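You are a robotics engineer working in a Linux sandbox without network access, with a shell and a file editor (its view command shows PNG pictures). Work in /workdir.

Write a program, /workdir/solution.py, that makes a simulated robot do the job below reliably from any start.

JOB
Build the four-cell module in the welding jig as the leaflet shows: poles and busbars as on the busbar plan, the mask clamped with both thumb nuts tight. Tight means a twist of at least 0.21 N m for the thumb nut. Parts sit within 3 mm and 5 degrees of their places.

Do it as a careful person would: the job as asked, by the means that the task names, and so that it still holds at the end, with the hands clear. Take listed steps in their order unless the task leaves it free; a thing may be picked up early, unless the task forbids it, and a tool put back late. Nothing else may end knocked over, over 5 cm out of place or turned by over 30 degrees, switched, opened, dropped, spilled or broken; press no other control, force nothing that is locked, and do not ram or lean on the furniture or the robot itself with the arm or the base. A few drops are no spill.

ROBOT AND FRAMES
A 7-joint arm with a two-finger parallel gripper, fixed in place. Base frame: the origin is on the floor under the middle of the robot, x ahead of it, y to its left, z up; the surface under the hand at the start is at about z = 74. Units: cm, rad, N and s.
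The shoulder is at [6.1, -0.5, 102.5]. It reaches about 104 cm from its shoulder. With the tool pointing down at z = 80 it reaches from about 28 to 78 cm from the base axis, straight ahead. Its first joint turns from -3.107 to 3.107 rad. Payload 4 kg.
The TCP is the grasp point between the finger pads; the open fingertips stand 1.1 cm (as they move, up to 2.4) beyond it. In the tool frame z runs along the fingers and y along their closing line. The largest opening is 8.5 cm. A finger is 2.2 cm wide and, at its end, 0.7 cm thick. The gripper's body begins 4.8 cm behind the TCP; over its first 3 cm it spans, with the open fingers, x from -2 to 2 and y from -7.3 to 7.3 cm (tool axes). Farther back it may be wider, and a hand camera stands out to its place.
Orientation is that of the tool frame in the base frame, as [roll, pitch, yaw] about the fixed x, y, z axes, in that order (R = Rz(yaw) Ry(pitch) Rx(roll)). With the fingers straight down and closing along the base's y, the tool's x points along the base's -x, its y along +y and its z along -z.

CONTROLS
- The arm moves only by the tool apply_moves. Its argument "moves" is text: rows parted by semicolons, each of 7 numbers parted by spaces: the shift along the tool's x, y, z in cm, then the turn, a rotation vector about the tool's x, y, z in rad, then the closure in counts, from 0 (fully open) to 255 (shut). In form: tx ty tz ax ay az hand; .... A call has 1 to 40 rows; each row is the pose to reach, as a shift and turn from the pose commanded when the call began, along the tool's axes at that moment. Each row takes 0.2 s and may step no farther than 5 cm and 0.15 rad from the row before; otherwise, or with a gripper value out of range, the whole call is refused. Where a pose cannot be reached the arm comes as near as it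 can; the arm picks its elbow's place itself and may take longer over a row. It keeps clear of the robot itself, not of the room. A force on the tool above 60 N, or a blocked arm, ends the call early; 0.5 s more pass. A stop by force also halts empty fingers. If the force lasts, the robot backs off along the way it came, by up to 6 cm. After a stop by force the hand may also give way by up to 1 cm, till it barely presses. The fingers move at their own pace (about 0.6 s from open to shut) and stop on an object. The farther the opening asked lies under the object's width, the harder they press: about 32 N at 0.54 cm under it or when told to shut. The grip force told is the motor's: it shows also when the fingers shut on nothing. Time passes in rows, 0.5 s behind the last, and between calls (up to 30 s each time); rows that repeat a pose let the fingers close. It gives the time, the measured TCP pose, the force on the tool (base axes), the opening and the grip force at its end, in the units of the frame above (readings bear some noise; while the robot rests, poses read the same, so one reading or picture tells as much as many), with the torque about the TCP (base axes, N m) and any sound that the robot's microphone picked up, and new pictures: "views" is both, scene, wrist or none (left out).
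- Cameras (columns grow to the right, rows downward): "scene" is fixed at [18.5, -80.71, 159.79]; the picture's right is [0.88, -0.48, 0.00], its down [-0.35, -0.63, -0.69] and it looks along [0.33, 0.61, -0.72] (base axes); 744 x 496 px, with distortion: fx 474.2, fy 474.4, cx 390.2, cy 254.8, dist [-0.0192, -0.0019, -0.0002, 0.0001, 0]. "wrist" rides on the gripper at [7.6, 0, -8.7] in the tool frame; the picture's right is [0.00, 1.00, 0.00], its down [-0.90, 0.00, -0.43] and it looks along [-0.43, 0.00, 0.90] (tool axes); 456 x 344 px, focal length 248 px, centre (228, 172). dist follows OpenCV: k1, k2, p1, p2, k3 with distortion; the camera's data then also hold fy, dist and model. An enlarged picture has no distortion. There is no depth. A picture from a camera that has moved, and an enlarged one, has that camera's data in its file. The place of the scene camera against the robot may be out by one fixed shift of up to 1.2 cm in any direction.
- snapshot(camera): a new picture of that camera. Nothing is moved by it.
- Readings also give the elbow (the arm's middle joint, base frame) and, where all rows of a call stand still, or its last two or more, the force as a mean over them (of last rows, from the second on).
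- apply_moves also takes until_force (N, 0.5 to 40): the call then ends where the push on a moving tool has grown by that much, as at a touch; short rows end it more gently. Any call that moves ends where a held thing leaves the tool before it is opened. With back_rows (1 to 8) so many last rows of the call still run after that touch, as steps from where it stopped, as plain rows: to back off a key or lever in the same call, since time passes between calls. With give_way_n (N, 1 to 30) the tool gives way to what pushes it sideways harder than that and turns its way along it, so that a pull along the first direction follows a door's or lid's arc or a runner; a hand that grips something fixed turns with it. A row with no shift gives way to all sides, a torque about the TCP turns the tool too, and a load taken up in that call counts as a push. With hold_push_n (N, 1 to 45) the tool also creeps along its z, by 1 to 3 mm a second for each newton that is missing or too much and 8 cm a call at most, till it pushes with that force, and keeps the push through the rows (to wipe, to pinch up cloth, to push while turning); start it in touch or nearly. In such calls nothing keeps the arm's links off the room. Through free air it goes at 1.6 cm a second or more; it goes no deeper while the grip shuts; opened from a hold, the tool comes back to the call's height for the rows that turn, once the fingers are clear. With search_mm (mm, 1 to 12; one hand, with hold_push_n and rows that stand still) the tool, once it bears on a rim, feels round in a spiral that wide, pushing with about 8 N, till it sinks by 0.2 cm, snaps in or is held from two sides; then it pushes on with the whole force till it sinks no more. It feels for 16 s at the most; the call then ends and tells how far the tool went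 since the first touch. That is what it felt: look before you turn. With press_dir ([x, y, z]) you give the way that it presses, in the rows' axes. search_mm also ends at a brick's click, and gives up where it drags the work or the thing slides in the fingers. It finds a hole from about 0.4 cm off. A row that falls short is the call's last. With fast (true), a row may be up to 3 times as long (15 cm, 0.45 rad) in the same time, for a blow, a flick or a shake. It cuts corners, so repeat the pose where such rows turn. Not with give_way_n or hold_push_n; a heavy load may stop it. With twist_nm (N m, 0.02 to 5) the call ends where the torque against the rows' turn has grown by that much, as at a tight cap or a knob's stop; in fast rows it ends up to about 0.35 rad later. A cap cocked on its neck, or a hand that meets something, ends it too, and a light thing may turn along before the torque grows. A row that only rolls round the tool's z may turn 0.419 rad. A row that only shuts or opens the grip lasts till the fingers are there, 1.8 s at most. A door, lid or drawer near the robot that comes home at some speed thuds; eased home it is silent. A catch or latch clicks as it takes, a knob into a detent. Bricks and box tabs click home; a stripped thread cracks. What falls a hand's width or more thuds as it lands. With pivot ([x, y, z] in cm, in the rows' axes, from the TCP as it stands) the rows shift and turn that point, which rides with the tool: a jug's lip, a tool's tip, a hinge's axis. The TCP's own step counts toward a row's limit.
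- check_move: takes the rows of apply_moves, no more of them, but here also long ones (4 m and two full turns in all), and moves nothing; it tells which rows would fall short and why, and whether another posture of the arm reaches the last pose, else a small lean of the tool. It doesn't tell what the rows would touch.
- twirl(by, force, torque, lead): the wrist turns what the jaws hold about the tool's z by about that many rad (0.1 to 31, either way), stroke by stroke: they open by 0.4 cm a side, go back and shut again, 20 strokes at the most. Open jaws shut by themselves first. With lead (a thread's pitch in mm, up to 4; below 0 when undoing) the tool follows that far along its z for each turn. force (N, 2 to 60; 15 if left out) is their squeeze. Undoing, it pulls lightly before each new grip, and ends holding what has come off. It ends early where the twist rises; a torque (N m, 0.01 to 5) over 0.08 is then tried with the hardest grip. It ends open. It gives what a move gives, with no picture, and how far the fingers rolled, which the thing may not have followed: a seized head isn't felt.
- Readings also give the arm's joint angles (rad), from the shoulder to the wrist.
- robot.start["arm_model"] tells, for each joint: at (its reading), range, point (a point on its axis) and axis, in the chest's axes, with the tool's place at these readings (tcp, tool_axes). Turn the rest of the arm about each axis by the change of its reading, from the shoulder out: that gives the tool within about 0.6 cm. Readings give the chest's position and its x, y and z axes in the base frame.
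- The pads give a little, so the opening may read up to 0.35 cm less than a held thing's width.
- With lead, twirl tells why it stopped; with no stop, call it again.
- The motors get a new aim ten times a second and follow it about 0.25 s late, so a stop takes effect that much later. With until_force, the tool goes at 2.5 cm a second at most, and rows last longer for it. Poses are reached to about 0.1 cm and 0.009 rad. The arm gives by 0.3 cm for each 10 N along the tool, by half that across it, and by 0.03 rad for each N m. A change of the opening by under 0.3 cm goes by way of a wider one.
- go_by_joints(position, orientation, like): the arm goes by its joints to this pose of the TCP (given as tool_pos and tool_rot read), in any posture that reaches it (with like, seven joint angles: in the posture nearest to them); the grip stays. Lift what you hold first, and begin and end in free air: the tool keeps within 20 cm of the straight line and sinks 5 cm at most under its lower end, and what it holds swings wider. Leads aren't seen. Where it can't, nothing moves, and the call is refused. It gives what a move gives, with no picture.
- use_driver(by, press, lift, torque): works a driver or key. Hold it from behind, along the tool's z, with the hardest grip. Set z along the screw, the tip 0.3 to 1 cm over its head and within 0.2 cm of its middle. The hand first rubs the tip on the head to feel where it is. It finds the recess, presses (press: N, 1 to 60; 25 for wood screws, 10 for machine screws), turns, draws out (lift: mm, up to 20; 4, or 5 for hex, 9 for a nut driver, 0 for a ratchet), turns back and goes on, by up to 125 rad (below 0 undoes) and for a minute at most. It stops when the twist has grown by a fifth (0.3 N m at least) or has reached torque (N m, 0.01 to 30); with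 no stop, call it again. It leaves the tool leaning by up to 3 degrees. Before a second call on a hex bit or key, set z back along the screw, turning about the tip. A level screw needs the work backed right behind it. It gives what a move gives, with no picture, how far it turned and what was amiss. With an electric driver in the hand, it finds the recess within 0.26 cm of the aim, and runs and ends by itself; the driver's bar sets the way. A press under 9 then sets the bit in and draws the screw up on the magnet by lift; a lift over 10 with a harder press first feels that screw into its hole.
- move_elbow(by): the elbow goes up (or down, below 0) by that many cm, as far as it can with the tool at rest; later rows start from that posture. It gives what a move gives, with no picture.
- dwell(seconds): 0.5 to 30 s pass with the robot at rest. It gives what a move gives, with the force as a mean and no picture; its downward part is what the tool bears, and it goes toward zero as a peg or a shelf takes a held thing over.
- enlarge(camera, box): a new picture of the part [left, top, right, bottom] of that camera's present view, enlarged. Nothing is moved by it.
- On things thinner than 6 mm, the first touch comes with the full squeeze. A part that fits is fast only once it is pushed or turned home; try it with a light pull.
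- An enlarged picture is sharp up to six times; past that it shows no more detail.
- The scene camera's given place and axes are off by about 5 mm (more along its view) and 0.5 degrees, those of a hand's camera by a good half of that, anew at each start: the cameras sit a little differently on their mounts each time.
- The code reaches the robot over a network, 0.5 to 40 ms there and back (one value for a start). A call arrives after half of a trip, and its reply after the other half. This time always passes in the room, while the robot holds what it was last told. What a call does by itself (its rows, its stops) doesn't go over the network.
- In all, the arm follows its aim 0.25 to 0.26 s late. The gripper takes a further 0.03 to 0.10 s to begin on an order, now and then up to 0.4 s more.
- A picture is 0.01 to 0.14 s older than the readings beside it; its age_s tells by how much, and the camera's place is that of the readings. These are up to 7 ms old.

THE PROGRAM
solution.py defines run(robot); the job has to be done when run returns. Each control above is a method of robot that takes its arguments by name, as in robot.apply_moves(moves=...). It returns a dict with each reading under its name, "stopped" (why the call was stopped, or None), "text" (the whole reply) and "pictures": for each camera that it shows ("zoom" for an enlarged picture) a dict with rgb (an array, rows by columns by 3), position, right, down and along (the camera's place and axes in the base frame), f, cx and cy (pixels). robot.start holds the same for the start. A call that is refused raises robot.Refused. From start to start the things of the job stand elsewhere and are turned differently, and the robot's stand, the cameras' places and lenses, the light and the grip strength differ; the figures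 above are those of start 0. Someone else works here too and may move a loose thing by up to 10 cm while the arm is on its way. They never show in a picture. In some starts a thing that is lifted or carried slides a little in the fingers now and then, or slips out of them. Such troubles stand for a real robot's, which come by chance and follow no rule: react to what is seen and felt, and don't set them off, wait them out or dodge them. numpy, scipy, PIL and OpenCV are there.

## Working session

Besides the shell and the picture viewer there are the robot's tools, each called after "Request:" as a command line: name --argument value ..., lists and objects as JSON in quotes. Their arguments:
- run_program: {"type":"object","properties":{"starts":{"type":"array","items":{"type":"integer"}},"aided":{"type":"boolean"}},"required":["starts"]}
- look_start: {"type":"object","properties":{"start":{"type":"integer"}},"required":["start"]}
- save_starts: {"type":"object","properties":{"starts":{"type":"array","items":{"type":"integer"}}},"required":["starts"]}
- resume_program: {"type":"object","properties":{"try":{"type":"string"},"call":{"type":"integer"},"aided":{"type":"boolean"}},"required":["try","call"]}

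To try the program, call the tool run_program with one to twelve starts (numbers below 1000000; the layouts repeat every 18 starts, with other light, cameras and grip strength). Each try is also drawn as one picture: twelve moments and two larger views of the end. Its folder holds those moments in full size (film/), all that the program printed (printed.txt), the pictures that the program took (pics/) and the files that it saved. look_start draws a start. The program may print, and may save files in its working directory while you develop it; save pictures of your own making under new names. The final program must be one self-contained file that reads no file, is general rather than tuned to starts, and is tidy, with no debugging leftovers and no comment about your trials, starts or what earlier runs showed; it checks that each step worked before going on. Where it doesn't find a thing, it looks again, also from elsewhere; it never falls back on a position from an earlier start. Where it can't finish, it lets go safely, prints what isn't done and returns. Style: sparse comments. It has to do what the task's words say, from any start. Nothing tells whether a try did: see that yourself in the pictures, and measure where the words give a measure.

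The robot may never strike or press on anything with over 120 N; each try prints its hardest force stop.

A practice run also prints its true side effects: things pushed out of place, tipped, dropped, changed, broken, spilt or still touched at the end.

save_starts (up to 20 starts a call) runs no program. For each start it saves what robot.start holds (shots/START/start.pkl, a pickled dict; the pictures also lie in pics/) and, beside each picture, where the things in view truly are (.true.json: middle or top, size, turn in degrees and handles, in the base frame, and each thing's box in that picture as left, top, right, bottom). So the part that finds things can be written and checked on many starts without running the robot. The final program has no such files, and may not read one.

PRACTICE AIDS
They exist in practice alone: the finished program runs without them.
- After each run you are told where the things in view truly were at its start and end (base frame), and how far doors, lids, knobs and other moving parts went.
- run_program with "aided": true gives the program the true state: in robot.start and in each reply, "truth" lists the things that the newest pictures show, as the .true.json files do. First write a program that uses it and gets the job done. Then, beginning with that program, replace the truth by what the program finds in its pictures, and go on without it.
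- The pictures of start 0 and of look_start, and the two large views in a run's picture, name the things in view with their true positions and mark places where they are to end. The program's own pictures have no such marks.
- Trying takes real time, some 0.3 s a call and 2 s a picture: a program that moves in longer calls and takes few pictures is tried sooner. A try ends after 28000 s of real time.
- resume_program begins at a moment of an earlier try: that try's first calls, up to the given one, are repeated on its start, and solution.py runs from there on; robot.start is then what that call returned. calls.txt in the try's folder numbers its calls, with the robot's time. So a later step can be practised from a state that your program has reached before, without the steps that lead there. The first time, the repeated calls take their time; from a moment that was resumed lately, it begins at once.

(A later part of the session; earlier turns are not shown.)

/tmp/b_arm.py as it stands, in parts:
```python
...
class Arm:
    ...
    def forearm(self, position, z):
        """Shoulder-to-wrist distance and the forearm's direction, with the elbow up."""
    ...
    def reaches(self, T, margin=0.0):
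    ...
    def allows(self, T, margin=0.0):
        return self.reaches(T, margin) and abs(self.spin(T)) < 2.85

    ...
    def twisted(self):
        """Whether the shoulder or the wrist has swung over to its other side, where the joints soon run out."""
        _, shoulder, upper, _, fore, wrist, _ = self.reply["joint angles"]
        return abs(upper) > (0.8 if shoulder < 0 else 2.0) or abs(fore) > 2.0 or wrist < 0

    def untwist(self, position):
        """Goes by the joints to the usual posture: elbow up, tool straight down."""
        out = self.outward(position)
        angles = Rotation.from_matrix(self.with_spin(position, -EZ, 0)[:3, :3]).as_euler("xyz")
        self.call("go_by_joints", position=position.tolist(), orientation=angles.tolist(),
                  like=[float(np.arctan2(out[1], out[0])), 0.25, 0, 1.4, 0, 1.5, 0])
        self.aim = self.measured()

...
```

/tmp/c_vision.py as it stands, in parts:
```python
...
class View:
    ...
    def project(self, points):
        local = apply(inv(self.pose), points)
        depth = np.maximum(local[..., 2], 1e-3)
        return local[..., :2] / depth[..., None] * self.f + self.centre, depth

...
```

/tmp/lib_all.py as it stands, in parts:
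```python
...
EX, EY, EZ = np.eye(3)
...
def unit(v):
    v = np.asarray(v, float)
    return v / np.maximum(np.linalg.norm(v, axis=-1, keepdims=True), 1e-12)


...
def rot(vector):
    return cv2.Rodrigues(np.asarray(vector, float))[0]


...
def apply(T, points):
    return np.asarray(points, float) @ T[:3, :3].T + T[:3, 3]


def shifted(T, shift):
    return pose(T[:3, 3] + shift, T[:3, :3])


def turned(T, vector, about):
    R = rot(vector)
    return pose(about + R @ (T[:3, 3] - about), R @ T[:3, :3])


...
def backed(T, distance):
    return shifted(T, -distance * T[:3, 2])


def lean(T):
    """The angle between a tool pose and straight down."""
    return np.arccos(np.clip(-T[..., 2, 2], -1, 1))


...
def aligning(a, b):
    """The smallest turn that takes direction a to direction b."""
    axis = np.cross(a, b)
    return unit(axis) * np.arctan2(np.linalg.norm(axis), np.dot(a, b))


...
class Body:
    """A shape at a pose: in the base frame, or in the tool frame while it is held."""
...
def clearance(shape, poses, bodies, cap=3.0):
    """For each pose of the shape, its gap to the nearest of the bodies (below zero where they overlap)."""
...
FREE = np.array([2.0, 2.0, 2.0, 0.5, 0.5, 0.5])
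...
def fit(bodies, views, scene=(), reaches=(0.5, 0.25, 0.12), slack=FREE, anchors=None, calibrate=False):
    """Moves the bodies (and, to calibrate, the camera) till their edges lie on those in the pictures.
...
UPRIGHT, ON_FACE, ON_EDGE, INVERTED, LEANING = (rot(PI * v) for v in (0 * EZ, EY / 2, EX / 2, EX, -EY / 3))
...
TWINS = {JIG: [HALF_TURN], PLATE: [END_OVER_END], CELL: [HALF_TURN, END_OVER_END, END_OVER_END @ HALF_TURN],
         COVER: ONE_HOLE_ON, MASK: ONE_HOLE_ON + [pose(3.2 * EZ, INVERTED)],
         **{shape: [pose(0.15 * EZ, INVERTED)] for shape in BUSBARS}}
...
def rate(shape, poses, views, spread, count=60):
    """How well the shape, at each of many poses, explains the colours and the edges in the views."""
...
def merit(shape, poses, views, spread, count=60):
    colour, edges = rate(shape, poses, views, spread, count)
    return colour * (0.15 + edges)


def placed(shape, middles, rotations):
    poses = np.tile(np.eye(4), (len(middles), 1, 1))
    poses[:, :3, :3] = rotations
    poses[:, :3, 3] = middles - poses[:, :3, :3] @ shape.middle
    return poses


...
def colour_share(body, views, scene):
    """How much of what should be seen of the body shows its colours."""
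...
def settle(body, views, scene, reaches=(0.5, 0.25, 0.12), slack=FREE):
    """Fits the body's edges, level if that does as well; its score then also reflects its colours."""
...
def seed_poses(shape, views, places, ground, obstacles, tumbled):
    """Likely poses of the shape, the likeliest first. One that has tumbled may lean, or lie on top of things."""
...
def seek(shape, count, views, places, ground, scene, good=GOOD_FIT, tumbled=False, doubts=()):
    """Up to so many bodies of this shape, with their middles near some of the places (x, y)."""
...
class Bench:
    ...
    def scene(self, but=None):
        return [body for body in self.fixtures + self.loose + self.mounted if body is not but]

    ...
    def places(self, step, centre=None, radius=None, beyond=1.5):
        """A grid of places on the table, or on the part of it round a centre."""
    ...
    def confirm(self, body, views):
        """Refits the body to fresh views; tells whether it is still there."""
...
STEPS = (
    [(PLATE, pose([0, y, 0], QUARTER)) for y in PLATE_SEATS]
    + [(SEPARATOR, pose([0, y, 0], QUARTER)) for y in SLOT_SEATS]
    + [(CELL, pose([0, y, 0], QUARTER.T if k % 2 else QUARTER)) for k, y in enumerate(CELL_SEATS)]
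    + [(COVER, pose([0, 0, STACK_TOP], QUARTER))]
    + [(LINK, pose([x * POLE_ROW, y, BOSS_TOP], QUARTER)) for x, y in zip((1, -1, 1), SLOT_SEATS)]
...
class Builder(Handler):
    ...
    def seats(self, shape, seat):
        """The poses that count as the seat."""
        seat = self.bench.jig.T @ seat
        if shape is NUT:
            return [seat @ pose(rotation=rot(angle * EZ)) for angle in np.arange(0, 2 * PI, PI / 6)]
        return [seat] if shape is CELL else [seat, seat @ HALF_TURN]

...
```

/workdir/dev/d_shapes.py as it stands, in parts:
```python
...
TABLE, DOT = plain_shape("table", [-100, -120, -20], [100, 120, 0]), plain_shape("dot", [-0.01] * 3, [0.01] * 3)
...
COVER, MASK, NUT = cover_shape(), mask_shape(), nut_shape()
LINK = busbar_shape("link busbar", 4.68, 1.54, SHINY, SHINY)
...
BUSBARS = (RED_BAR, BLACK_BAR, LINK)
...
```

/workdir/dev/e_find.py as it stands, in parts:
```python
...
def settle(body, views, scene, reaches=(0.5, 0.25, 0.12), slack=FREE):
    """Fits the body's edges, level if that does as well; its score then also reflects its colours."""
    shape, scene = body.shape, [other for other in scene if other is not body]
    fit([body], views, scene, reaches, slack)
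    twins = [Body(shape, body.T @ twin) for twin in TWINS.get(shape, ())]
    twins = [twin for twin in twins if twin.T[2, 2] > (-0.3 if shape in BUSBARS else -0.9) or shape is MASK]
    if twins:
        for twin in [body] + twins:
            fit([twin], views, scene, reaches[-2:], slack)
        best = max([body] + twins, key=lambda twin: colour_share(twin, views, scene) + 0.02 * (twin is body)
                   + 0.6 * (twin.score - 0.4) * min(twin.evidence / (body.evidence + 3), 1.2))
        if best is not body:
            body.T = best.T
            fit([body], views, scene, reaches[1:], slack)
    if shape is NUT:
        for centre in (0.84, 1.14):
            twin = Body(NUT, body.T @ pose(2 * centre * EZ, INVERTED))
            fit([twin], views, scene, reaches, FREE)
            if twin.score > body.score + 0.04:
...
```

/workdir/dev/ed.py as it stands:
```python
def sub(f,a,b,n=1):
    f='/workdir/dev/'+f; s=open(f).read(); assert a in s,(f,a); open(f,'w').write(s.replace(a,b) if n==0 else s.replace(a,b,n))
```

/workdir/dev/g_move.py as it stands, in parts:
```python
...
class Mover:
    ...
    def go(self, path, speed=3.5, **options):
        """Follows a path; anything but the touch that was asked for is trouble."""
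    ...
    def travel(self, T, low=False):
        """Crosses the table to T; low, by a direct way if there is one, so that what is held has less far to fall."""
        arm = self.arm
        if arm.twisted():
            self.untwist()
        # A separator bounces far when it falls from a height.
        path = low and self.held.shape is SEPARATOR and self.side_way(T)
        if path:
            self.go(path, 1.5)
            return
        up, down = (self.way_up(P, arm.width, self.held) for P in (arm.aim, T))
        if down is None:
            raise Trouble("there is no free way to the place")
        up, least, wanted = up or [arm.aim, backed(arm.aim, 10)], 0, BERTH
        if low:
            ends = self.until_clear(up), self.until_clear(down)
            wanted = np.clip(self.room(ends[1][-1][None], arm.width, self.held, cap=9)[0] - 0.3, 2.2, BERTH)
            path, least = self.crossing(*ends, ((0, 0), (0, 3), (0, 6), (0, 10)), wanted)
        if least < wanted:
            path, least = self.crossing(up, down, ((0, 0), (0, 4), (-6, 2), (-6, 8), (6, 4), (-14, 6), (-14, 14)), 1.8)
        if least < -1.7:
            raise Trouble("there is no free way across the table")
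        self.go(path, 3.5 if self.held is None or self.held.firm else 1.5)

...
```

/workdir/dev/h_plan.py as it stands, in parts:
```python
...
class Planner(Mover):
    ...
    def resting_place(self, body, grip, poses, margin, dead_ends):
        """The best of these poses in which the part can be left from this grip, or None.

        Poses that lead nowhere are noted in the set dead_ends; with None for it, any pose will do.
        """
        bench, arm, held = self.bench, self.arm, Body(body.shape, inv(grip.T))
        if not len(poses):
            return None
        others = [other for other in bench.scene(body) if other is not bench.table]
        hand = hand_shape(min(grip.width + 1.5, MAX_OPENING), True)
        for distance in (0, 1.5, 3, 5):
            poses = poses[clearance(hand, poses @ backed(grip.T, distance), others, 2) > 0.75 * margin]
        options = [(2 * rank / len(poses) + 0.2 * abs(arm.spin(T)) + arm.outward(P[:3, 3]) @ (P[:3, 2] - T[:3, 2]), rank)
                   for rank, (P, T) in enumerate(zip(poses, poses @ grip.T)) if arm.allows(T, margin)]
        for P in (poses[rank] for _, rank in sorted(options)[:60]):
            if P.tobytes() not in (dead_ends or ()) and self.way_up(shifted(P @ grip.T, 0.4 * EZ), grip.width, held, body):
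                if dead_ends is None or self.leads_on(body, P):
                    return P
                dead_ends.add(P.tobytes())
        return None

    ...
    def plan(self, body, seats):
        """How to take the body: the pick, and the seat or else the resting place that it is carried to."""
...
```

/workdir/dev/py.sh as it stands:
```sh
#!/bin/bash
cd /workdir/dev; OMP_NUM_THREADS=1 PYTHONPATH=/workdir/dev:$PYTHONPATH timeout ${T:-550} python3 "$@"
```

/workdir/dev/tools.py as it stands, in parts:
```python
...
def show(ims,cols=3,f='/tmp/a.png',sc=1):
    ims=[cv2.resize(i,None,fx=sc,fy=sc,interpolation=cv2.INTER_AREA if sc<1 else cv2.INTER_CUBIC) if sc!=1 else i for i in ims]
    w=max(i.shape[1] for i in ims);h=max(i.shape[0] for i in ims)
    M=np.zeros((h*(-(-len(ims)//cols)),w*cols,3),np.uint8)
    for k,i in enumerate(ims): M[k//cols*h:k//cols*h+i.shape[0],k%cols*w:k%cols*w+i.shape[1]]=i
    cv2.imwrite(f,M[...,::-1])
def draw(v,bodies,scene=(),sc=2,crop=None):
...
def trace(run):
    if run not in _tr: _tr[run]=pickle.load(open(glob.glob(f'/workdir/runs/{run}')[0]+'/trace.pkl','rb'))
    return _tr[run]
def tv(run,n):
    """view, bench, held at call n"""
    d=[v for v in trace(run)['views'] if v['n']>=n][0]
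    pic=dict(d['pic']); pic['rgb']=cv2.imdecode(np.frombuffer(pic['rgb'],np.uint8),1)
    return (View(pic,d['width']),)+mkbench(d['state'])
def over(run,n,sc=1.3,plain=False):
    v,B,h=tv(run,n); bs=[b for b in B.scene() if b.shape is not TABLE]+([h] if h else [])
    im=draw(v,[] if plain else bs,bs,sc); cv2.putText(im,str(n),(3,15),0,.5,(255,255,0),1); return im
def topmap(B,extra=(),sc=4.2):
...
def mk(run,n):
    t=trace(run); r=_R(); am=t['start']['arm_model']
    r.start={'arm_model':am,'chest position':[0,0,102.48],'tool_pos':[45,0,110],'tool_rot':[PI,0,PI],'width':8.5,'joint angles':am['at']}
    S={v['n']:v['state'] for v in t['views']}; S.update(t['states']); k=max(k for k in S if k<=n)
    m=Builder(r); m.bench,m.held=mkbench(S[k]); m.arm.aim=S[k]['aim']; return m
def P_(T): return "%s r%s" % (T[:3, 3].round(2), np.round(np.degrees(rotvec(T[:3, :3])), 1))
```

```bash
cd /workdir/dev; cat > /tmp/e1.py <<'E'
from ed import sub
sub('e_find.py', "twin.T[2, 2] > (-0.3 if shape in BUSBARS else -0.9)", "twin.T[2, 2] > (-0.96 if shape in BUSBARS else -0.9)")
sub('h_plan.py', "for rank, (P, T) in enumerate(zip(poses, poses @ grip.T)) if arm.allows(T, margin)]",
 "for rank, (P, T) in enumerate(zip(poses, poses @ grip.T))\n                   if arm.allows(T, margin) and arm.reaches(backed(T, 5))]")
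sub('b_arm.py', '''    def untwist(self, position):''', '''    def eased(self):
        """A pose close by in which the wrist is less bent."""
        position, z = self.aim[:3, 3], self.aim[:3, 2]
        return shifted(turned(self.aim, 0.4 * unit(aligning(z, self.forearm(position, z)[1])), position), 2 * EZ)

    def untwist(self, position):''')
sub('g_move.py', '''        if arm.twisted():
            self.untwist()
''', '''        if arm.reply["joint angles"][5] > 2.02:
            self.go([arm.eased()], 1.0, until_force=15)
        if arm.twisted():
            self.untwist()
''')
E
PYTHONPATH=/workdir/dev:$PYTHONPATH python /tmp/e1.py
cat > /tmp/q4.py <<'E'
from tools import *
for ns in ([601],[605],[601,605],[629],[633]):
    vs=[tv('036_start162',n)[0] for n in ns]
    v,B,h=tv('036_start162',ns[0])
    b=[b for b in B.loose if b.shape is LINK][0]
    print(ns,B.confirm(b,vs),P_(b.T),b.T[2,2],b.score)
m=mk('036_start162',633)
l=[x for x in m.bench.loose if x.shape is LINK][0]; l.T=b.T
try:
    r=m.plan(l,m.seats(*STEPS[12])); print(r[0].grip.width,r[0].merit,lean(l.T@r[0].grip.T),P_(r[1]))
except Trouble as e: print(e)
m=mk('036_start158',810)
ims=[topmap(m.bench)]
for b in m.bench.scene(): print(b.shape.name,P_(b.T))
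print([v['n'] for v in trace('036_start158')['views'] if 793<v['n']<=810])
ims+=[over('036_start158',n,1.1) for n in [v['n'] for v in trace('036_start158')['views'] if 793<v['n']<=810][0:6:2]]
show(ims,2)
E
./py.sh /tmp/q4.py; grep -n "def hand_shape" -A32 d_shapes.py; grep -n "LEAFLET\|PLAN" -B1 -A6 d_shapes.py | head -60
```

```text
[601] True [ 67.18 -16.89  74.88] r[-12.   24.1  47.2] 0.8978196426378909 0.6485040970066407
[605] True [ 67.19 -16.87  74.85] r[-11.2  24.3  47.2] 0.8986302385762601 0.6314909617571055
[601, 605] True [ 67.12 -16.88  74.76] r[-10.1  22.8  46.2] 0.911907008835821 0.8167338550836399
[629] True [ 67.11 -17.1   74.87] r[-11.8  24.9  47.5] 0.8926630325697607 0.788676461841751
[633] True [ 67.08 -17.09  74.84] r[-11.3  25.5  47.7] 0.8905761943641773 0.6334450156843328
0.89 0.8846919317850064 0.4721859010151429 [ 49.5  -18.5   73.93] r[ 0.   0.  67.5]
table [50.    0.   73.98] r[0. 0. 0.]
jig [45.97 -0.99 75.18] r[0.1 0.1 0. ]
tray [ 42.46 -31.49  74.78] r[-0.  -0.   0.1]
rack [43.44 29.   74.78] r[0.  0.  0.1]
leaflet [68.    5.92 74.42] r[  0.9 -60.4   1.3]
plan [ 69.83 -33.19  74.34] r[-10.9 -63.2 -17.7]
wall [ 0.  63.5 74. ] r[0. 0. 0.]
end plate [45.97  6.23 75.18] r[ -0.    0.1 -90. ]
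end plate [45.97 -8.21 75.17] r[ 0.1  0.  90. ]
separator [45.97  2.09 75.18] r[ -0.    0.1 -90. ]
separator [45.97 -0.99 75.18] r[ -0.    0.1 -90. ]
separator [45.97 -4.07 75.17] r[ -0.    0.1 -90. ]
cell [45.97  3.63 75.18] r[ 0.1  0.  90. ]
cell [45.97  0.55 75.18] r[ -0.    0.1 -90. ]
cell [45.97 -2.53 75.17] r[ 0.1  0.  90. ]
cell [45.97 -5.61 75.17] r[ -0.    0.1 -90. ]
cover [45.98 -1.   86.18] r[ -0.    0.1 -90. ]
link busbar [47.58  2.08 86.58] r[ 0.1  0.  90. ]
link busbar [44.38 -1.   86.58] r[ 0.1  0.  90. ]
link busbar [47.58 -4.08 86.57] r[ 0.1  0.  90. ]
red end busbar [44.38  4.92 86.58] r[ 0.1  0.  90. ]
black end busbar [44.38 -6.92 86.57] r[ 0.1  0.  90. ]
mask [45.98 -1.   86.73] r[ -0.    0.1 -90. ]
thumb nut [45.9   9.82 89.75] r[  0.3   0.3 -30.1]
[797, 798, 801, 802, 805, 806, 809, 810]
33:def hand_shape(opening, whole=False):
34-    """The fingers and the palm; the whole hand also has the camera and the wrist."""
35-    return gripper_shape(round(float(opening), 1), whole)
36-
37-
38-def plain_shape(name, low, high):
39-    s = Shape(name)
40-    s.block(low, high)
41-    return s.done()
42-
43-
44-def jig_shape():
45-    s = Shape("jig", 0.5)
46-    s.box([-6.7, -13.4, -1.2], [5.0, 13.4, 0], 0.05, 0.5, bottom=False)
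47-    s.paint(METAL, [-6, 10, 0], [4.5, 13, 0], EZ, 1.5)
48-    s.paint(METAL, [-6, -13, 0], [4.5, -10, 0], EZ, 1.5)
49-    s.paint(METAL, [-1.5, -7, 0], [1.5, 7, 0], EZ, 1.5)
50-    for x in (-6.34, -4.39):
51-        s.line([x, -6.16, 0], [x, 6.16, 0], EZ, weight=0.5)
52-    for y in (-6.16, 6.16):
53-        s.line([-6.34, y, 0], [-4.39, y, 0], EZ, weight=0.5)
54-    for k, y in enumerate(CELL_SEATS):
55-        s.paint(BLACK if k % 2 else RED, [-6.1, y - 1.3, 0], [-4.6, y + 1.3, 0], EZ)
56-    for k in (1, -1):
57-        s.block([k * 3.17, -9.43, 0], [k * 3.97, 9.43, WALL_TOP])
58-        s.block([-3.17, k * 8.49, 0], [3.17, k * 9.43, WALL_TOP])
59-        s.paint(CREAM, [k * 3.5, -9, WALL_TOP], [k * 3.5, 9, WALL_TOP], EZ, 1)
60-        s.paint(CREAM, [-3, k * 8.96, WALL_TOP], [3, k * 8.96, WALL_TOP], EZ, 1)
61-        s.line([k * 3.97, -9.43, WALL_TOP], [k * 3.97, 9.43, WALL_TOP], EZ, k * EX, 0.1)
62-        s.line([-3.97, k * 9.43, WALL_TOP], [3.97, k * 9.43, WALL_TOP], EZ, k * EY, 0.1)
63-        s.line([-3.17, k * 8.49, WALL_TOP], [3.17, k * 8.49, WALL_TOP], EZ, -k * EY, 0.1)
64-        for m in (1, -1):
65-            s.line([k * 3.97, m * 9.43, 0], [k * 3.97, m * 9.43, WALL_TOP], k * EX, m * EY, 0.1)
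231-JIG, RACK, TRAY = jig_shape(), rack_shape(), tray_shape()
232:LEAFLET, PLAN = sign_shape("leaflet", 42, 30), sign_shape("plan", 30, 21.2)
233-CELL, PLATE, SEPARATOR = cell_shape(), plate_shape(), separator_shape()
234-COVER, MASK, NUT = cover_shape(), mask_shape(), nut_shape()
235-LINK = busbar_shape("link busbar", 4.68, 1.54, SHINY, SHINY)
236-RED_BAR = busbar_shape("red end busbar", 4.15, 1.3, COPPER, RED)
237-BLACK_BAR = busbar_shape("black end busbar", 4.15, 1.3, COPPER, DARK)
238-BUSBARS = (RED_BAR, BLACK_BAR, LINK)
```

View /tmp/a.png

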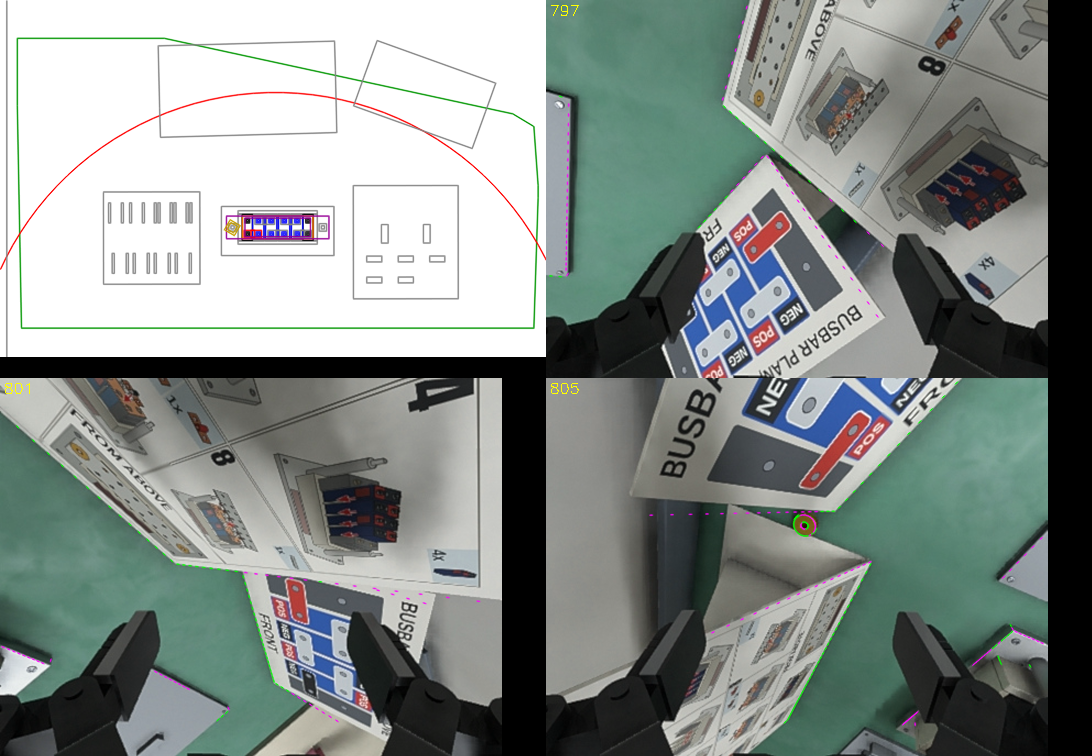

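```bash
cd /workdir/dev; grep -n "def busbar_shape" -A26 d_shapes.py; cat > /tmp/q5.py <<'E'
from tools import *
ims=[]
for ns in ([601],[605],[601,605],[629],[633]):
    vs=[tv('036_start162',n)[0] for n in ns]
    v,B,h=tv('036_start162',ns[0])
    b=[b for b in B.loose if b.shape is LINK][0]; sc=B.scene(b)
    for T in (b.T,b.T@TWINS[LINK][0]):
        t=Body(LINK,T); fit([t],vs,sc,(0.5,0.25,0.12),np.array([0.5, 0.5, 0.15, 0.06, 0.06, 0.1]))
        print(ns,P_(t.T),'%.2f ev %.0f col %.2f clear %.2f'%(t.score,t.evidence,colour_share(t,vs,sc),clearance(LINK,t.T,sc,1)[0]))
        if ns==[605]: ims.append(draw(v,[t],sc,1.2))
show(ims,2)
E
./py.sh /tmp/q5.py; grep -i "link" ../runs/036_start162/*.txt | grep -v trace | head
```

```text
191:def busbar_shape(name, length, span, colour, sleeve):
192-    s = Shape(name, 0.25)
193-    s.box([-length / 2, -0.9, 0], [length / 2, 0.9, 0.15], 0.02)
194-    s.block([-0.445, -0.9, 0.15], [0.445, 0.9, 1.1])
195-    for k in (1, -1):
196-        for z, normal in ((0.15, EZ), (0, -EZ)):
197-            s.ring(np.array([k * span, 0, z]), 0.36, normal, -1, 10)
198-            for y in (-0.62, 0.62):
199-                s.paint(colour, [k * 0.6, y, z], [k * length / 2, y, z], normal, 0.5)
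200-        s.line([k * 0.445, -0.9, 1.13], [k * 0.445, 0.9, 1.13], EZ, k * EX, 0.44)
201-        s.paint(sleeve, [k * 0.445, -0.8, 0.3], [k * 0.445, 0.8, 0.8], k * EX, 0.4)
202-        arch = [(0.445, 0.15), (0.445, 0.69), (0.36, 0.95), (0.15, 1.11), (-0.15, 1.11), (-0.36, 0.95),
203-                (-0.445, 0.69), (-0.445, 0.15)]
204-        for (x0, z0), (x1, z1) in zip(arch, arch[1:]):
205-            s.line([x0, k * 0.9, z0], [x1, k * 0.9, z1], k * EY, unit([z1 - z0, 0, x0 - x1]), weight=0.7)
206-            rim = [0.4 * (x0 + x1), k * 0.9, 0.46 * (z0 + z1)]
207-            s.paint(sleeve, rim, rim, k * EY)
208-        s.paint(colour, [-length / 2, k * 0.9, 0.075], [length / 2, k * 0.9, 0.075], k * EY, 0.4)
209-    s.paint(sleeve, [-0.3, -0.8, 1.1], [0.3, 0.8, 1.1], EZ, 0.35)
210-    return s.done()
211-
212-
213-def nut_shape():
214-    """A knurled head on a narrow collar."""
215-    s = Shape("thumb nut", 0.25)
216-    s.rod(0, 0, 0.6, 1.68, 1.37, 1, 0)
217-    s.rod(0, 0, 0, 0.6, 0.89, 1, 0)
[601] [ 67.19 -16.89  74.9 ] r[-11.7  23.9  47. ] 0.66 ev 82 col 0.94 clear -0.07
[601] [ 67.23 -16.84  75.04] r[151.1  67.  -33.9] 0.86 ev 72 col 0.87 clear -0.09
[605] [ 67.19 -16.87  74.85] r[-11.3  24.   47.2] 0.65 ev 74 col 0.94 clear -0.11
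[605] [ 67.25 -16.83  75.03] r[151.2  67.1 -33.8] 0.86 ev 64 col 0.84 clear -0.10
[601, 605] [ 67.16 -16.87  74.81] r[-10.6  23.2  46.5] 0.70 ev 148 col 0.97 clear -0.11
[601, 605] [ 67.2  -16.83  74.96] r[152.3  66.8 -33.4] 0.87 ev 136 col 0.89 clear -0.16
[629] [ 67.13 -17.11  74.92] r[-11.6  24.3  47.2] 0.73 ev 76 col 0.95 clear -0.05
[629] [ 67.17 -17.06  75.06] r[150.7  67.3 -34.8] 0.85 ev 73 col 0.88 clear -0.07
[633] [ 67.09 -17.09  74.85] r[-11.4  25.3  47.7] 0.65 ev 74 col 0.94 clear -0.14
[633] [ 67.13 -17.05  74.98] r[150.7  67.7 -35.7] 0.86 ev 65 col 0.85 clear -0.13
../runs/036_start162/printed.txt:Setback: the link busbar slipped out of the fingers.
../runs/036_start162/printed.txt:Setback: the grip on the link busbar is 0.0 cm wide.
../runs/036_start162/printed.txt:Setback: the grip on the link busbar is 0.0 cm wide.
../runs/036_start162/printed.txt:Setback: the grip on the link busbar is 0.0 cm wide.
../runs/036_start162/printed.txt:Setback: the grip on the link busbar is 0.0 cm wide.
../runs/036_start162/printed.txt:Setback: the grip on the link busbar is 0.0 cm wide.
../runs/036_start162/printed.txt:Setback: the grip on the link busbar is 0.0 cm wide.
../runs/036_start162/printed.txt:Setback: the grip on the link busbar is 0.0 cm wide.
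../runs/036_start162/printed.txt:Setback: the grip on the link busbar is 0.0 cm wide.
../runs/036_start162/printed.txt:Setback: the grip on the link busbar is 0.0 cm wide.
```

View /tmp/a.png

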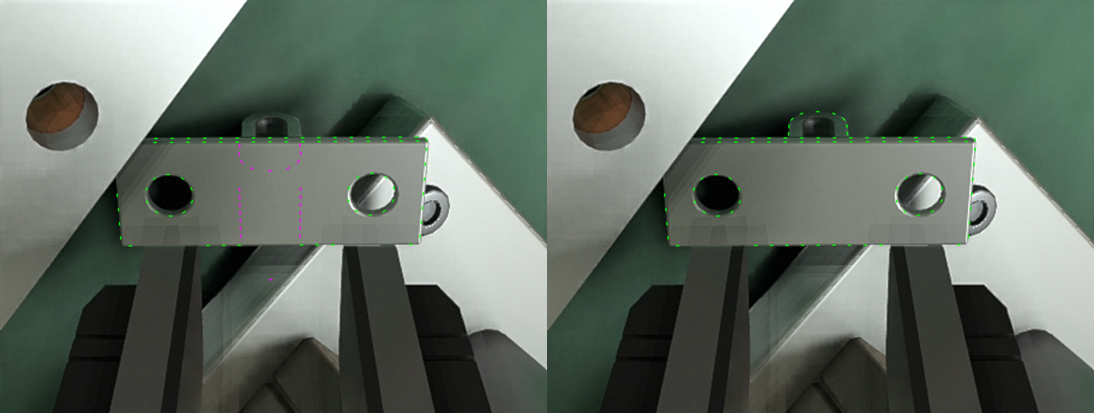

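```bash
cd /workdir/dev; cat > /tmp/e1.py <<'E'
from ed import sub
sub('e_find.py', '''        best = max([body] + twins, key=lambda twin: colour_share(twin, views, scene) + 0.02 * (twin is body)
                   + 0.6 * (twin.score - 0.4) * min(twin.evidence / (body.evidence + 3), 1.2))''',
'''        best = max([body] + twins, key=lambda twin: (shape is not LINK) * colour_share(twin, views, scene)
                   + 0.02 * (twin is body) + 0.6 * (twin.score - 0.4) * min(twin.evidence / (body.evidence + 3), 1.2))''')
E
PYTHONPATH=/workdir/dev:$PYTHONPATH python /tmp/e1.py
cat > /tmp/q4.py <<'E'
from tools import *
import time
for ns in ([601],[605],[601,605],[629],[633]):
    vs=[tv('036_start162',n)[0] for n in ns]
    v,B,h=tv('036_start162',ns[0])
    b=[b for b in B.loose if b.shape is LINK][0]
    print(ns,B.confirm(b,vs),P_(b.T),b.T[2,2],b.score)
m=mk('036_start162',633)
l=[x for x in m.bench.loose if x.shape is LINK][0]; l.T=b.T
try:
    r=m.plan(l,m.seats(*STEPS[12])); print(r[0].grip.width,r[0].merit,lean(l.T@r[0].grip.T),P_(r[1]))
except Trouble as e: print(e)
m=mk('036_start166',838)
print(P_(m.bench.jig.T),[(b.shape.name,P_(b.T)) for b in m.bench.loose])
ims=[over('036_start166',n,0.8,True) for n in [821]+[v['n'] for v in trace('036_start166')['views'] if 821<v['n']<=838][1::2]]
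show(ims,3)
E
./py.sh /tmp/q4.py;  awk '/FORCED DROP/{f++} f>=2' ../runs/036_start166/trace.txt | grep -E "seek.*\['|DROP" | cut -c1-170; ls ../runs/036_start166
```

```text
[601] True [ 67.22 -16.84  75.01] r[150.7  67.1 -34.2] -0.8982664923541632 0.7954313656395511
[605] True [ 67.21 -16.83  74.95] r[152.1  67.  -33.8] -0.9050205025599347 0.7932740234581956
[601, 605] True [ 67.15 -16.84  74.89] r[153.9  66.2 -31.9] -0.9168654697952476 0.8277584611276818
[629] True [ 67.13 -17.05  74.97] r[150.2  67.7 -36.1] -0.8896306579160763 0.8036938092136618
[633] True [ 67.12 -17.05  74.97] r[151.   67.7 -35.6] -0.8946244927366587 0.7953654686528084
the link busbar cannot be gripped where it is
[ 51.03 -15.92  75.12] r[0.1 0.1 0.1] []
 994.3 #655   FORCED DROP [ 45.95 -18.72  97.93]
1017.5 #674    seek thumb nut 1 1257  ['[ 45.69 -18.46  75.12] r[ 0.  -0.   7.8] 0.46'] cpu 2
1224.8 #818   seek thumb nut 1 1250 tumbled ['[ 45.05 -19.48  77.69] r[  5.4 126.9   2. ] 0.47'] cpu 1
1576.2 #1095   seek thumb nut 1 1258  ['[ 45.69 -19.12  75.78] r[   0.3  -80.6 -160.2] 0.50'] cpu 1
calls.txt
film
film.png
pics
printed.txt
solution.py
trace.pkl
trace.txt
```

View /tmp/a.png

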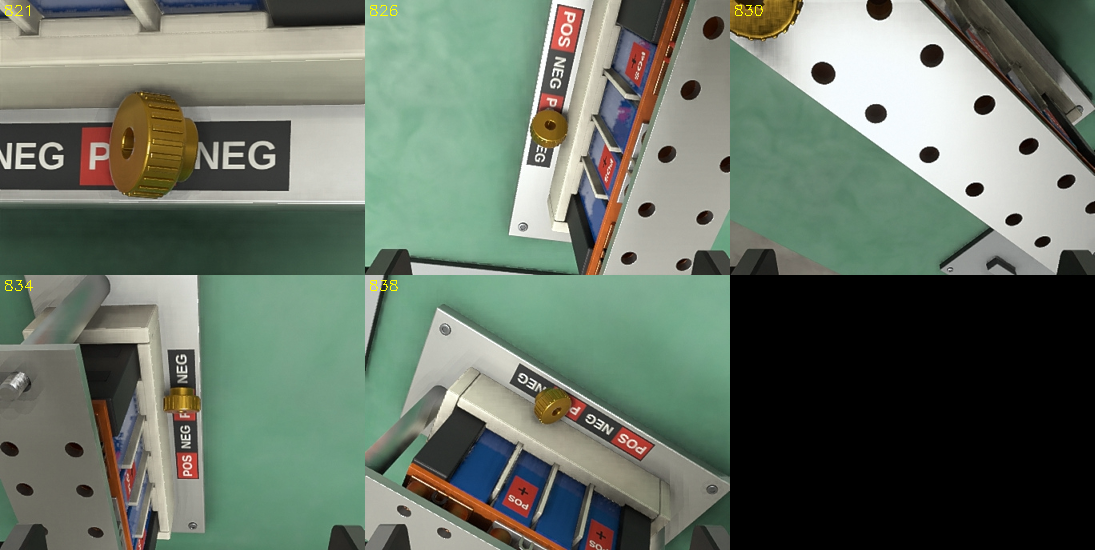

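```bash
cd /workdir/dev; sed -n 213,230p d_shapes.py; cat > /tmp/q6.py <<'E'
from tools import *
import time
R='036_start166'
for lo,hi in ((655,674),(821,838),(800,818),(1078,1095)):
    ns=[v['n'] for v in trace(R)['views'] if lo<v['n']<=hi][1::2]
    vs=[tv(R,n)[0] for n in ns]; v,B,h=tv(R,ns[-1]); sc=[b for b in B.scene() if b.shape is not NUT or np.linalg.norm(b.middle-[45.6,-18.6,76.4])>4]
    for rest in (ON_EDGE,ON_EDGE.T):
        b=Body(NUT,placed(NUT,np.array([[45.6,-18.6,76.45]]),rest)[0])
        m0=merit(NUT,b.T[None],vs,0.42,70)
        fit([b],vs,sc,(0.42,0.21,0.12),FREE); s0=b.score
        settle(b,vs,sc,(0.42,0.21,0.12)); print(ns,m0,P_(b.T),'%.2f %.2f col %.2f'%(s0,b.score,colour_share(b,vs,sc)),clearance(NUT,b.T,sc))
    for tum in (False,True):
        obst=[x for x in sc if x.shape is not TABLE]
        S=seed_poses(NUT,vs,B.places(0.7,np.array([45.,-18,0]),14,4),B.ground,obst,tum)
        print([ (apply(T,NUT.middle).round(1).tolist(),T[:3,2].round(1).tolist()) for T in S[:4]],merit(NUT,S[:4],vs,.42,70))
        print(tum,[(P_(b.T),b.score) for b in seek(NUT,1,vs,B.places(0.7,np.array([45.,-18,0]),14,4),B.ground,sc,0.42,tum)])
E
./py.sh /tmp/q6.py
```

```text
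def nut_shape():
    """A knurled head on a narrow collar."""
    s = Shape("thumb nut", 0.25)
    s.rod(0, 0, 0.6, 1.68, 1.37, 1, 0)
    s.rod(0, 0, 0, 0.6, 0.89, 1, 0)
    s.ring(1.68 * EZ, 1.29, EZ, 1, 24)
    s.ring(0.6 * EZ, 1.31, -EZ, 1, 24)
    s.ring(0 * EZ, 0.89, -EZ, 1, 18)
    for z, normal in ((1.68, EZ), (0, -EZ)):
        s.ring(z * EZ, 0.42, normal, -1, 12)
    for out in (heading(k * PI / 4) for k in range(8)):
        for place, normal in ((0.9 * out + 1.68 * EZ, EZ), (0.66 * out, -EZ), (1.37 * out + 1.14 * EZ, out)):
            s.paint(BRASS, place, place, normal)
    return s.done()


TABLE, DOT = plain_shape("table", [-100, -120, -20], [100, 120, 0]), plain_shape("dot", [-0.01] * 3, [0.01] * 3)
WALL, PADS = plain_shape("wall", [-150, 0, -80], [150, 20, 150]), plain_shape("pads", [-1.1, -5, -3.8], [1.1, 5, 0])
[662, 666, 670, 674] [0.249] [ 45.71 -19.22  76.04] r[-71.2 -23.  -28.6] 0.38 0.49 col 0.95 [-0.409]
[662, 666, 670, 674] [0.3] [ 45.69 -18.46  75.12] r[ 0.  -0.   8.1] 0.57 0.46 col 0.83 [-0.002]
[([46.1, -18.7, 75.5], [-0.7, 0.1, 0.7]), ([46.1, -18.7, 76.1], [-0.8, 0.5, 0.0]), ([46.1, -18.7, 75.5], [-0.6, 0.4, 0.7]), ([45.4, -18.7, 75.5], [0.5, 0.5, 0.7])] [0.464 0.461 0.459 0.456]
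False [('[ 45.69 -18.46  75.12] r[ 0.  -0.   2.9]', np.float64(0.47032499521100746))]
[([46.1, -18.7, 75.9], [-0.9, 0.3, 0.3]), ([46.1, -18.7, 75.9], [-1.0, 0.1, 0.3]), ([46.1, -18.7, 75.9], [-1.0, -0.0, 0.3]), ([46.1, -18.7, 75.9], [-0.8, 0.1, 0.6])] [0.533 0.509 0.509 0.5  ]
True [('[ 45.69 -18.47  75.12] r[-0.  -0.   7.3]', np.float64(0.4653693476808166))]
[826, 830, 834, 838] [0.235] [ 45.69 -19.36  76.49] r[-90.   -0.6   0.6] 0.38 0.42 col 0.83 [0.244]
[826, 830, 834, 838] [0.293] [ 45.79 -18.32  75.12] r[-0.  -0.  -0.2] 0.47 0.42 col 0.86 [-0.003]
[([45.4, -18.7, 75.5], [0.7, 0.2, 0.7]), ([46.1, -18.7, 76.1], [-1.0, 0.1, 0.0]), ([46.1, -18.7, 76.1], [-0.8, 0.5, 0.0]), ([46.1, -18.0, 75.5], [-0.7, -0.3, 0.7])] [0.438 0.436 0.426 0.426]
False [('[ 45.83 -19.09  77.12] r[-138.9  -17.4   -1.8]', np.float64(0.5109696604986749))]
[([46.1, -18.7, 75.9], [-0.9, 0.3, 0.3]), ([46.1, -18.7, 75.9], [-1.0, -0.0, 0.3]), ([46.1, -18.7, 75.9], [-1.0, 0.1, 0.3]), ([46.1, -18.0, 75.9], [-1.0, -0.0, 0.3])] [0.532 0.521 0.498 0.471]
True [('[ 44.99 -19.05  76.97] r[-63.6 102.9  17.7]', np.float64(0.5144373469741328))]
[805, 809, 813, 817] [0.187] [ 45.82 -19.17  76.  ] r[-90.   -0.3   0.3] 0.41 0.37 col 0.70 [-0.246]
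[805, 809, 813, 817] [0.185] [ 45.82 -18.35  75.12] r[-0.  -0.   1.1] 0.46 0.35 col 0.78 [-0.003]
[([46.1, -18.7, 76.3], [-0.7, -0.3, 0.7]), ([46.1, -18.0, 76.1], [-0.6, -0.8, 0.0]), ([46.1, -18.7, 76.3], [-0.7, 0.1, 0.7]), ([46.1, -18.0, 76.1], [0.7, 0.7, 0.0])] [0.359 0.34  0.32  0.313]
False []
[([45.4, -18.0, 76.5], [0.7, 0.7, 0.0]), ([46.1, -18.0, 76.5], [-0.6, -0.8, 0.0]), ([46.1, -19.4, 76.7], [-0.8, -0.0, 0.6]), ([46.1, -18.7, 75.9], [-0.8, -0.0, 0.6])] [0.358 0.358 0.353 0.346]
True [('[ 46.73 -18.12  75.44] r[ 50.9 -36.8 -67.3]', np.float64(0.4341766796025224))]
[1083, 1087, 1091, 1095] [0.339] [ 45.83 -19.48  76.8 ] r[179.9   5.1  -0. ] 0.23 0.31 col 0.73 [-0.001]
[1083, 1087, 1091, 1095] [0.596] [ 45.77 -19.07  75.9 ] r[-56.3   2.3  13.8] 0.60 0.61 col 0.94 [-0.004]
[([45.4, -18.0, 76.3], [0.7, 0.2, 0.7]), ([46.1, -18.7, 75.5], [-0.6, 0.4, 0.7]), ([46.1, -18.0, 76.3], [-0.4, 0.7, 0.7]), ([46.1, -18.7, 75.5], [-0.4, 0.7, 0.7])] [0.659 0.636 0.637 0.631]
False [('[ 45.86 -19.04  75.52] r[   5.8  -67.4 -163.3]', np.float64(0.622600204855305))]
[([46.1, -18.7, 75.9], [-0.7, 0.7, 0.3]), ([46.1, -18.7, 75.9], [-0.7, 0.4, 0.6]), ([46.1, -18.7, 75.9], [-0.6, 0.6, 0.6]), ([46.1, -18.7, 75.5], [-0.1, 0.3, 1.0])] [0.694 0.686 0.684 0.679]
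True [('[ 45.72 -19.12  75.84] r[  -3.2  -79.5 -152. ]', np.float64(0.6367207725004449))]
```

```bash
cd /workdir/dev; cat > /tmp/q6.py <<'E'
from tools import *
import time
R='036_start166'; ims=[]
for lo,hi in ((655,674),(821,838)):
    ns=[v['n'] for v in trace(R)['views'] if lo<v['n']<=hi][1::2]
    vs=[tv(R,n)[0] for n in ns]; v,B,h=tv(R,ns[-1]); sc=[b for b in B.scene() if b.shape is not NUT or np.linalg.norm(b.middle-[45.6,-18.6,76.4])>4]
    res=[]
    for a in (-1.57,-1.3,-1.0,-0.85):
      for dy in (-.6,-.3,0,.3,.6):
        b=Body(NUT,placed(NUT,np.array([[45.65,-18.6+dy,76.4]]),rot(a*EX))[0])
        m0=merit(NUT,b.T[None],vs,0.42,70)
        fit([b],vs,sc,(0.42,0.21,0.12),FREE); res.append((b.score,a,dy,b,m0))
    res.sort(key=lambda r:-r[0])
    for s,a,dy,b,m0 in res[:6]: print('%.2f'%s,a,dy,b.middle,b.T[:3,2],m0,rate(NUT,b.T[None],vs,0.42,70))
    b=res[0][3]
    for v in vs:
        im=draw(v,[b],sc,2); u=(v.project(b.middle)[0]*2).astype(int); im=cv2.copyMakeBorder(im,130,130,130,130,0); ims.append(im[u[1]:u[1]+260,u[0]:u[0]+260])
show(ims,4)
E
./py.sh /tmp/q6.py; grep -n "^class Edges" -A75 c_vision.py; grep -n "^def fit" -A50 c_vision.py
```

```text
0.76 -0.85 0 [ 45.694 -18.508  76.261] [-0.008  0.793  0.609] [0.372] (array([0.721]), array([0.388]))
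0.76 -1.0 0 [ 45.697 -18.511  76.271] [-0.009  0.796  0.605] [0.393] (array([0.719]), array([0.389]))
0.74 -0.85 0.3 [ 45.694 -18.5    76.249] [-0.011  0.793  0.609] [0.357] (array([0.722]), array([0.392]))
0.73 -1.3 0 [ 45.692 -18.518  76.293] [-0.01   0.803  0.596] [0.388] (array([0.723]), array([0.391]))
0.59 -1.57 0 [ 45.7   -18.562  76.42 ] [-0.052  0.998 -0.017] [0.307] (array([0.755]), array([0.228]))
0.53 -1.0 0.3 [ 45.691 -18.379  76.416] [0.029 0.931 0.363] [0.362] (array([0.79]), array([0.33]))
0.75 -1.0 0.3 [ 45.671 -18.529  76.3  ] [-0.014  0.803  0.596] [0.325] (array([0.784]), array([0.321]))
0.75 -1.0 0 [ 45.674 -18.521  76.292] [-0.014  0.798  0.603] [0.37] (array([0.78]), array([0.329]))
0.75 -1.3 0 [ 45.669 -18.527  76.298] [-0.015  0.802  0.597] [0.339] (array([0.784]), array([0.322]))
0.74 -0.85 0 [ 45.672 -18.522  76.294] [-0.014  0.798  0.603] [0.36] (array([0.779]), array([0.317]))
0.74 -1.0 -0.3 [ 45.672 -18.536  76.297] [-0.009  0.807  0.59 ] [0.35] (array([0.786]), array([0.317]))
0.71 -0.85 0.3 [ 45.662 -18.512  76.299] [-0.007  0.785  0.62 ] [0.317] (array([0.772]), array([0.322]))
244:class Edges:
245-    """The steps in a picture that lie near a body's predicted edges."""
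246-
247-    def __init__(self, body, view, scene, reach):
248-        self.body, self.view = body, view
249-        T = body.seen_from(view)
250-        points, tangents, weight = outline(body.shape, T, view.eye)
251-        keep = weight > 0
252-        keep[keep] = in_sight(apply(T, points[keep]), view, [b for b in scene if b is not body] + [body], body)
253-        self.index = np.flatnonzero(keep)
254-        self.points, self.weight = points[keep], weight[keep]
255-        self.count = len(self.points)
256-        if not self.count:
257-            return
258-        pixels, depth = view.project(apply(T, self.points))
259-        along = unit(view.project(apply(T, self.points + 0.01 * tangents[keep]))[0] - pixels)
260-        self.pixels, self.normal, self.scale = pixels, along[:, ::-1] * [1, -1], depth / view.f
261-        span = int(np.clip(reach / self.scale.min(), 2, 45)) + 2
262-        offsets = np.arange(-span, span + 1.0)
263-        grid = pixels[:, None] + offsets[:, None] * self.normal[:, None]
264-        profile = sum(sample(view.smooth(), grid + s * along[:, None]) for s in (-1.5, 0, 1.5)) / 3
265-        slope = np.linalg.norm(profile[:, 2:] - profile[:, :-2], axis=2) / 2
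266-        left, mid, right = slope[:, :-2], slope[:, 1:-1], slope[:, 2:]
267-        place = offsets[2:-2] + 0.5 * (left - right) / np.minimum(left - 2 * mid + right, -1e-6)
268-        peak = (mid > left) & (mid >= right) & (mid > 2.0) & view.inside(grid[:, 2:-2], 1)
269-        peak &= np.abs(place) <= np.maximum(reach / self.scale, 2)[:, None]
270-        strength = np.where(peak, mid, 0)
271-        best = np.argsort(-strength, axis=1)[:, :4]
272-        self.strength, self.place = (np.take_along_axis(v, best, 1) for v in (strength, place))
273-        self.trust = np.sqrt(self.strength / (self.strength[:, :1] + 1e-6)) * np.minimum(self.strength / 6, 1)
274-
275-    def misses(self, tolerance):
276-        """World points, their distances (cm) from the likeliest steps, and how far these count."""
277-        world = apply(self.body.seen_from(self.view), self.points)
278-        moved = np.sum((self.view.project(world)[0] - self.pixels) * self.normal, 1)
279-        miss = (moved[:, None] - self.place) * self.scale[:, None]
280-        width = np.maximum(tolerance, 0.6 * self.scale)[:, None]
281-        liking = self.trust / (1 + (miss / width) ** 2)
282-        pick = np.argmax(liking, 1)[:, None]
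283-        miss, liking = (np.take_along_axis(v, pick, 1)[:, 0] for v in (miss, liking))
284-        return world, miss, liking
285-
286-    def pull(self, world):
287-        """Change of the miss for a shift of each world point."""
288-        camera = self.view.pose
289-        local = apply(inv(camera), world)
290-        tilt = -np.sum(self.normal * local[:, :2], 1) / local[:, 2]
291-        return np.column_stack([self.normal, tilt]) @ camera[:3, :3].T
292-
293-
294-FREE = np.array([2.0, 2.0, 2.0, 0.5, 0.5, 0.5])
295-LEVEL = np.array([2.0, 2.0, 0.05, 0.001, 0.001, 0.5])
296-RESTING = np.array([2.0, 2.0, 0.01, 0.001, 0.001, 0.5])
297-MOUNT = np.array([0.3, 0.3, 0.3, 0.006, 0.006, 0.006])
298-
299-
300-def offset(T, origin, about):
301-    return np.r_[apply(T, about) - apply(origin, about), rotvec(T[:3, :3] @ origin[:3, :3].T)]
302-
303-
304-def fit(bodies, views, scene=(), reaches=(0.5, 0.25, 0.12), slack=FREE, anchors=None, calibrate=False):
305-    """Moves the bodies (and, to calibrate, the camera) till their edges lie on those in the pictures.
306-
307-    `slack` is how far each of a pose's six numbers may be expected to lie from the anchor pose.
308-    Each body's score becomes the share of its edges that were found.
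309-    """
310-    anchors = anchors or [body.T.copy() for body in bodies]
311-    size = 6 * len(bodies) + 6
312-    stiffness = np.r_[np.tile(slack, len(bodies)), MOUNT if calibrate else np.full(6, 1e-7)] ** -2.0
313-    found = []
314-    for reach in reaches:
315-        found = [(i, Edges(body, view, scene, reach)) for i, body in enumerate(bodies) for view in views]
316-        found = [(i, edges) for i, edges in found if edges.count]
317-        for tolerance in reach * np.array([0.7, 0.45, 0.3, 0.25]):
318-            drift = [offset(body.T, anchor, body.shape.middle) for body, anchor in zip(bodies, anchors)]
319-            drift.append(offset(View.fix, np.eye(4), np.zeros(3)) * calibrate)
304:def fit(bodies, views, scene=(), reaches=(0.5, 0.25, 0.12), slack=FREE, anchors=None, calibrate=False):
305-    """Moves the bodies (and, to calibrate, the camera) till their edges lie on those in the pictures.
306-
307-    `slack` is how far each of a pose's six numbers may be expected to lie from the anchor pose.
308-    Each body's score becomes the share of its edges that were found.
309-    """
310-    anchors = anchors or [body.T.copy() for body in bodies]
311-    size = 6 * len(bodies) + 6
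312-    stiffness = np.r_[np.tile(slack, len(bodies)), MOUNT if calibrate else np.full(6, 1e-7)] ** -2.0
313-    found = []
314-    for reach in reaches:
315-        found = [(i, Edges(body, view, scene, reach)) for i, body in enumerate(bodies) for view in views]
316-        found = [(i, edges) for i, edges in found if edges.count]
317-        for tolerance in reach * np.array([0.7, 0.45, 0.3, 0.25]):
318-            drift = [offset(body.T, anchor, body.shape.middle) for body, anchor in zip(bodies, anchors)]
319-            drift.append(offset(View.fix, np.eye(4), np.zeros(3)) * calibrate)
320-            H, g = np.diag(stiffness), stiffness * np.concatenate(drift)
321-            for i, edges in found:
322-                world, miss, liking = edges.misses(tolerance)
323-                pull, body, view = edges.pull(world), bodies[i], edges.view
324-                frame = view.tool[:3, :3] if body.held else np.eye(3)
325-                lever = world - apply(body.seen_from(view), body.shape.middle)
326-                J = np.zeros((edges.count, size))
327-                J[:, 6 * i:6 * i + 6] = np.hstack([pull @ frame, np.cross(lever, pull) @ frame])
328-                frame = view.reported[:3, :3]
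329-                J[:, -6:] = -np.hstack([pull @ frame, np.cross(world - view.eye, pull) @ frame])
330-                weight = edges.weight * liking ** 2 / (0.06 ** 2 + edges.scale ** 2)
331-                H += J.T @ (J * weight[:, None])
332-                g += J.T @ (weight * miss)
333-            step = -np.linalg.solve(H, g).reshape(-1, 6)
334-            for body, change in zip(bodies, step):
335-                body.T = shifted(turned(body.T, change[3:], body.middle), change[:3])
336-            if calibrate:
337-                View.fix = pose(View.fix[:3, 3] + step[-1, :3], rot(step[-1, 3:]) @ View.fix[:3, :3])
338-    for i, body in enumerate(bodies):
339-        mine = [edges for j, edges in found if j == i]
340-        body.evidence = sum(edges.weight.sum() for edges in mine)
341-        body.score = sum(edges.weight @ edges.misses(0.06)[2] for edges in mine) / (body.evidence + 3)
342-    return found
343-
```

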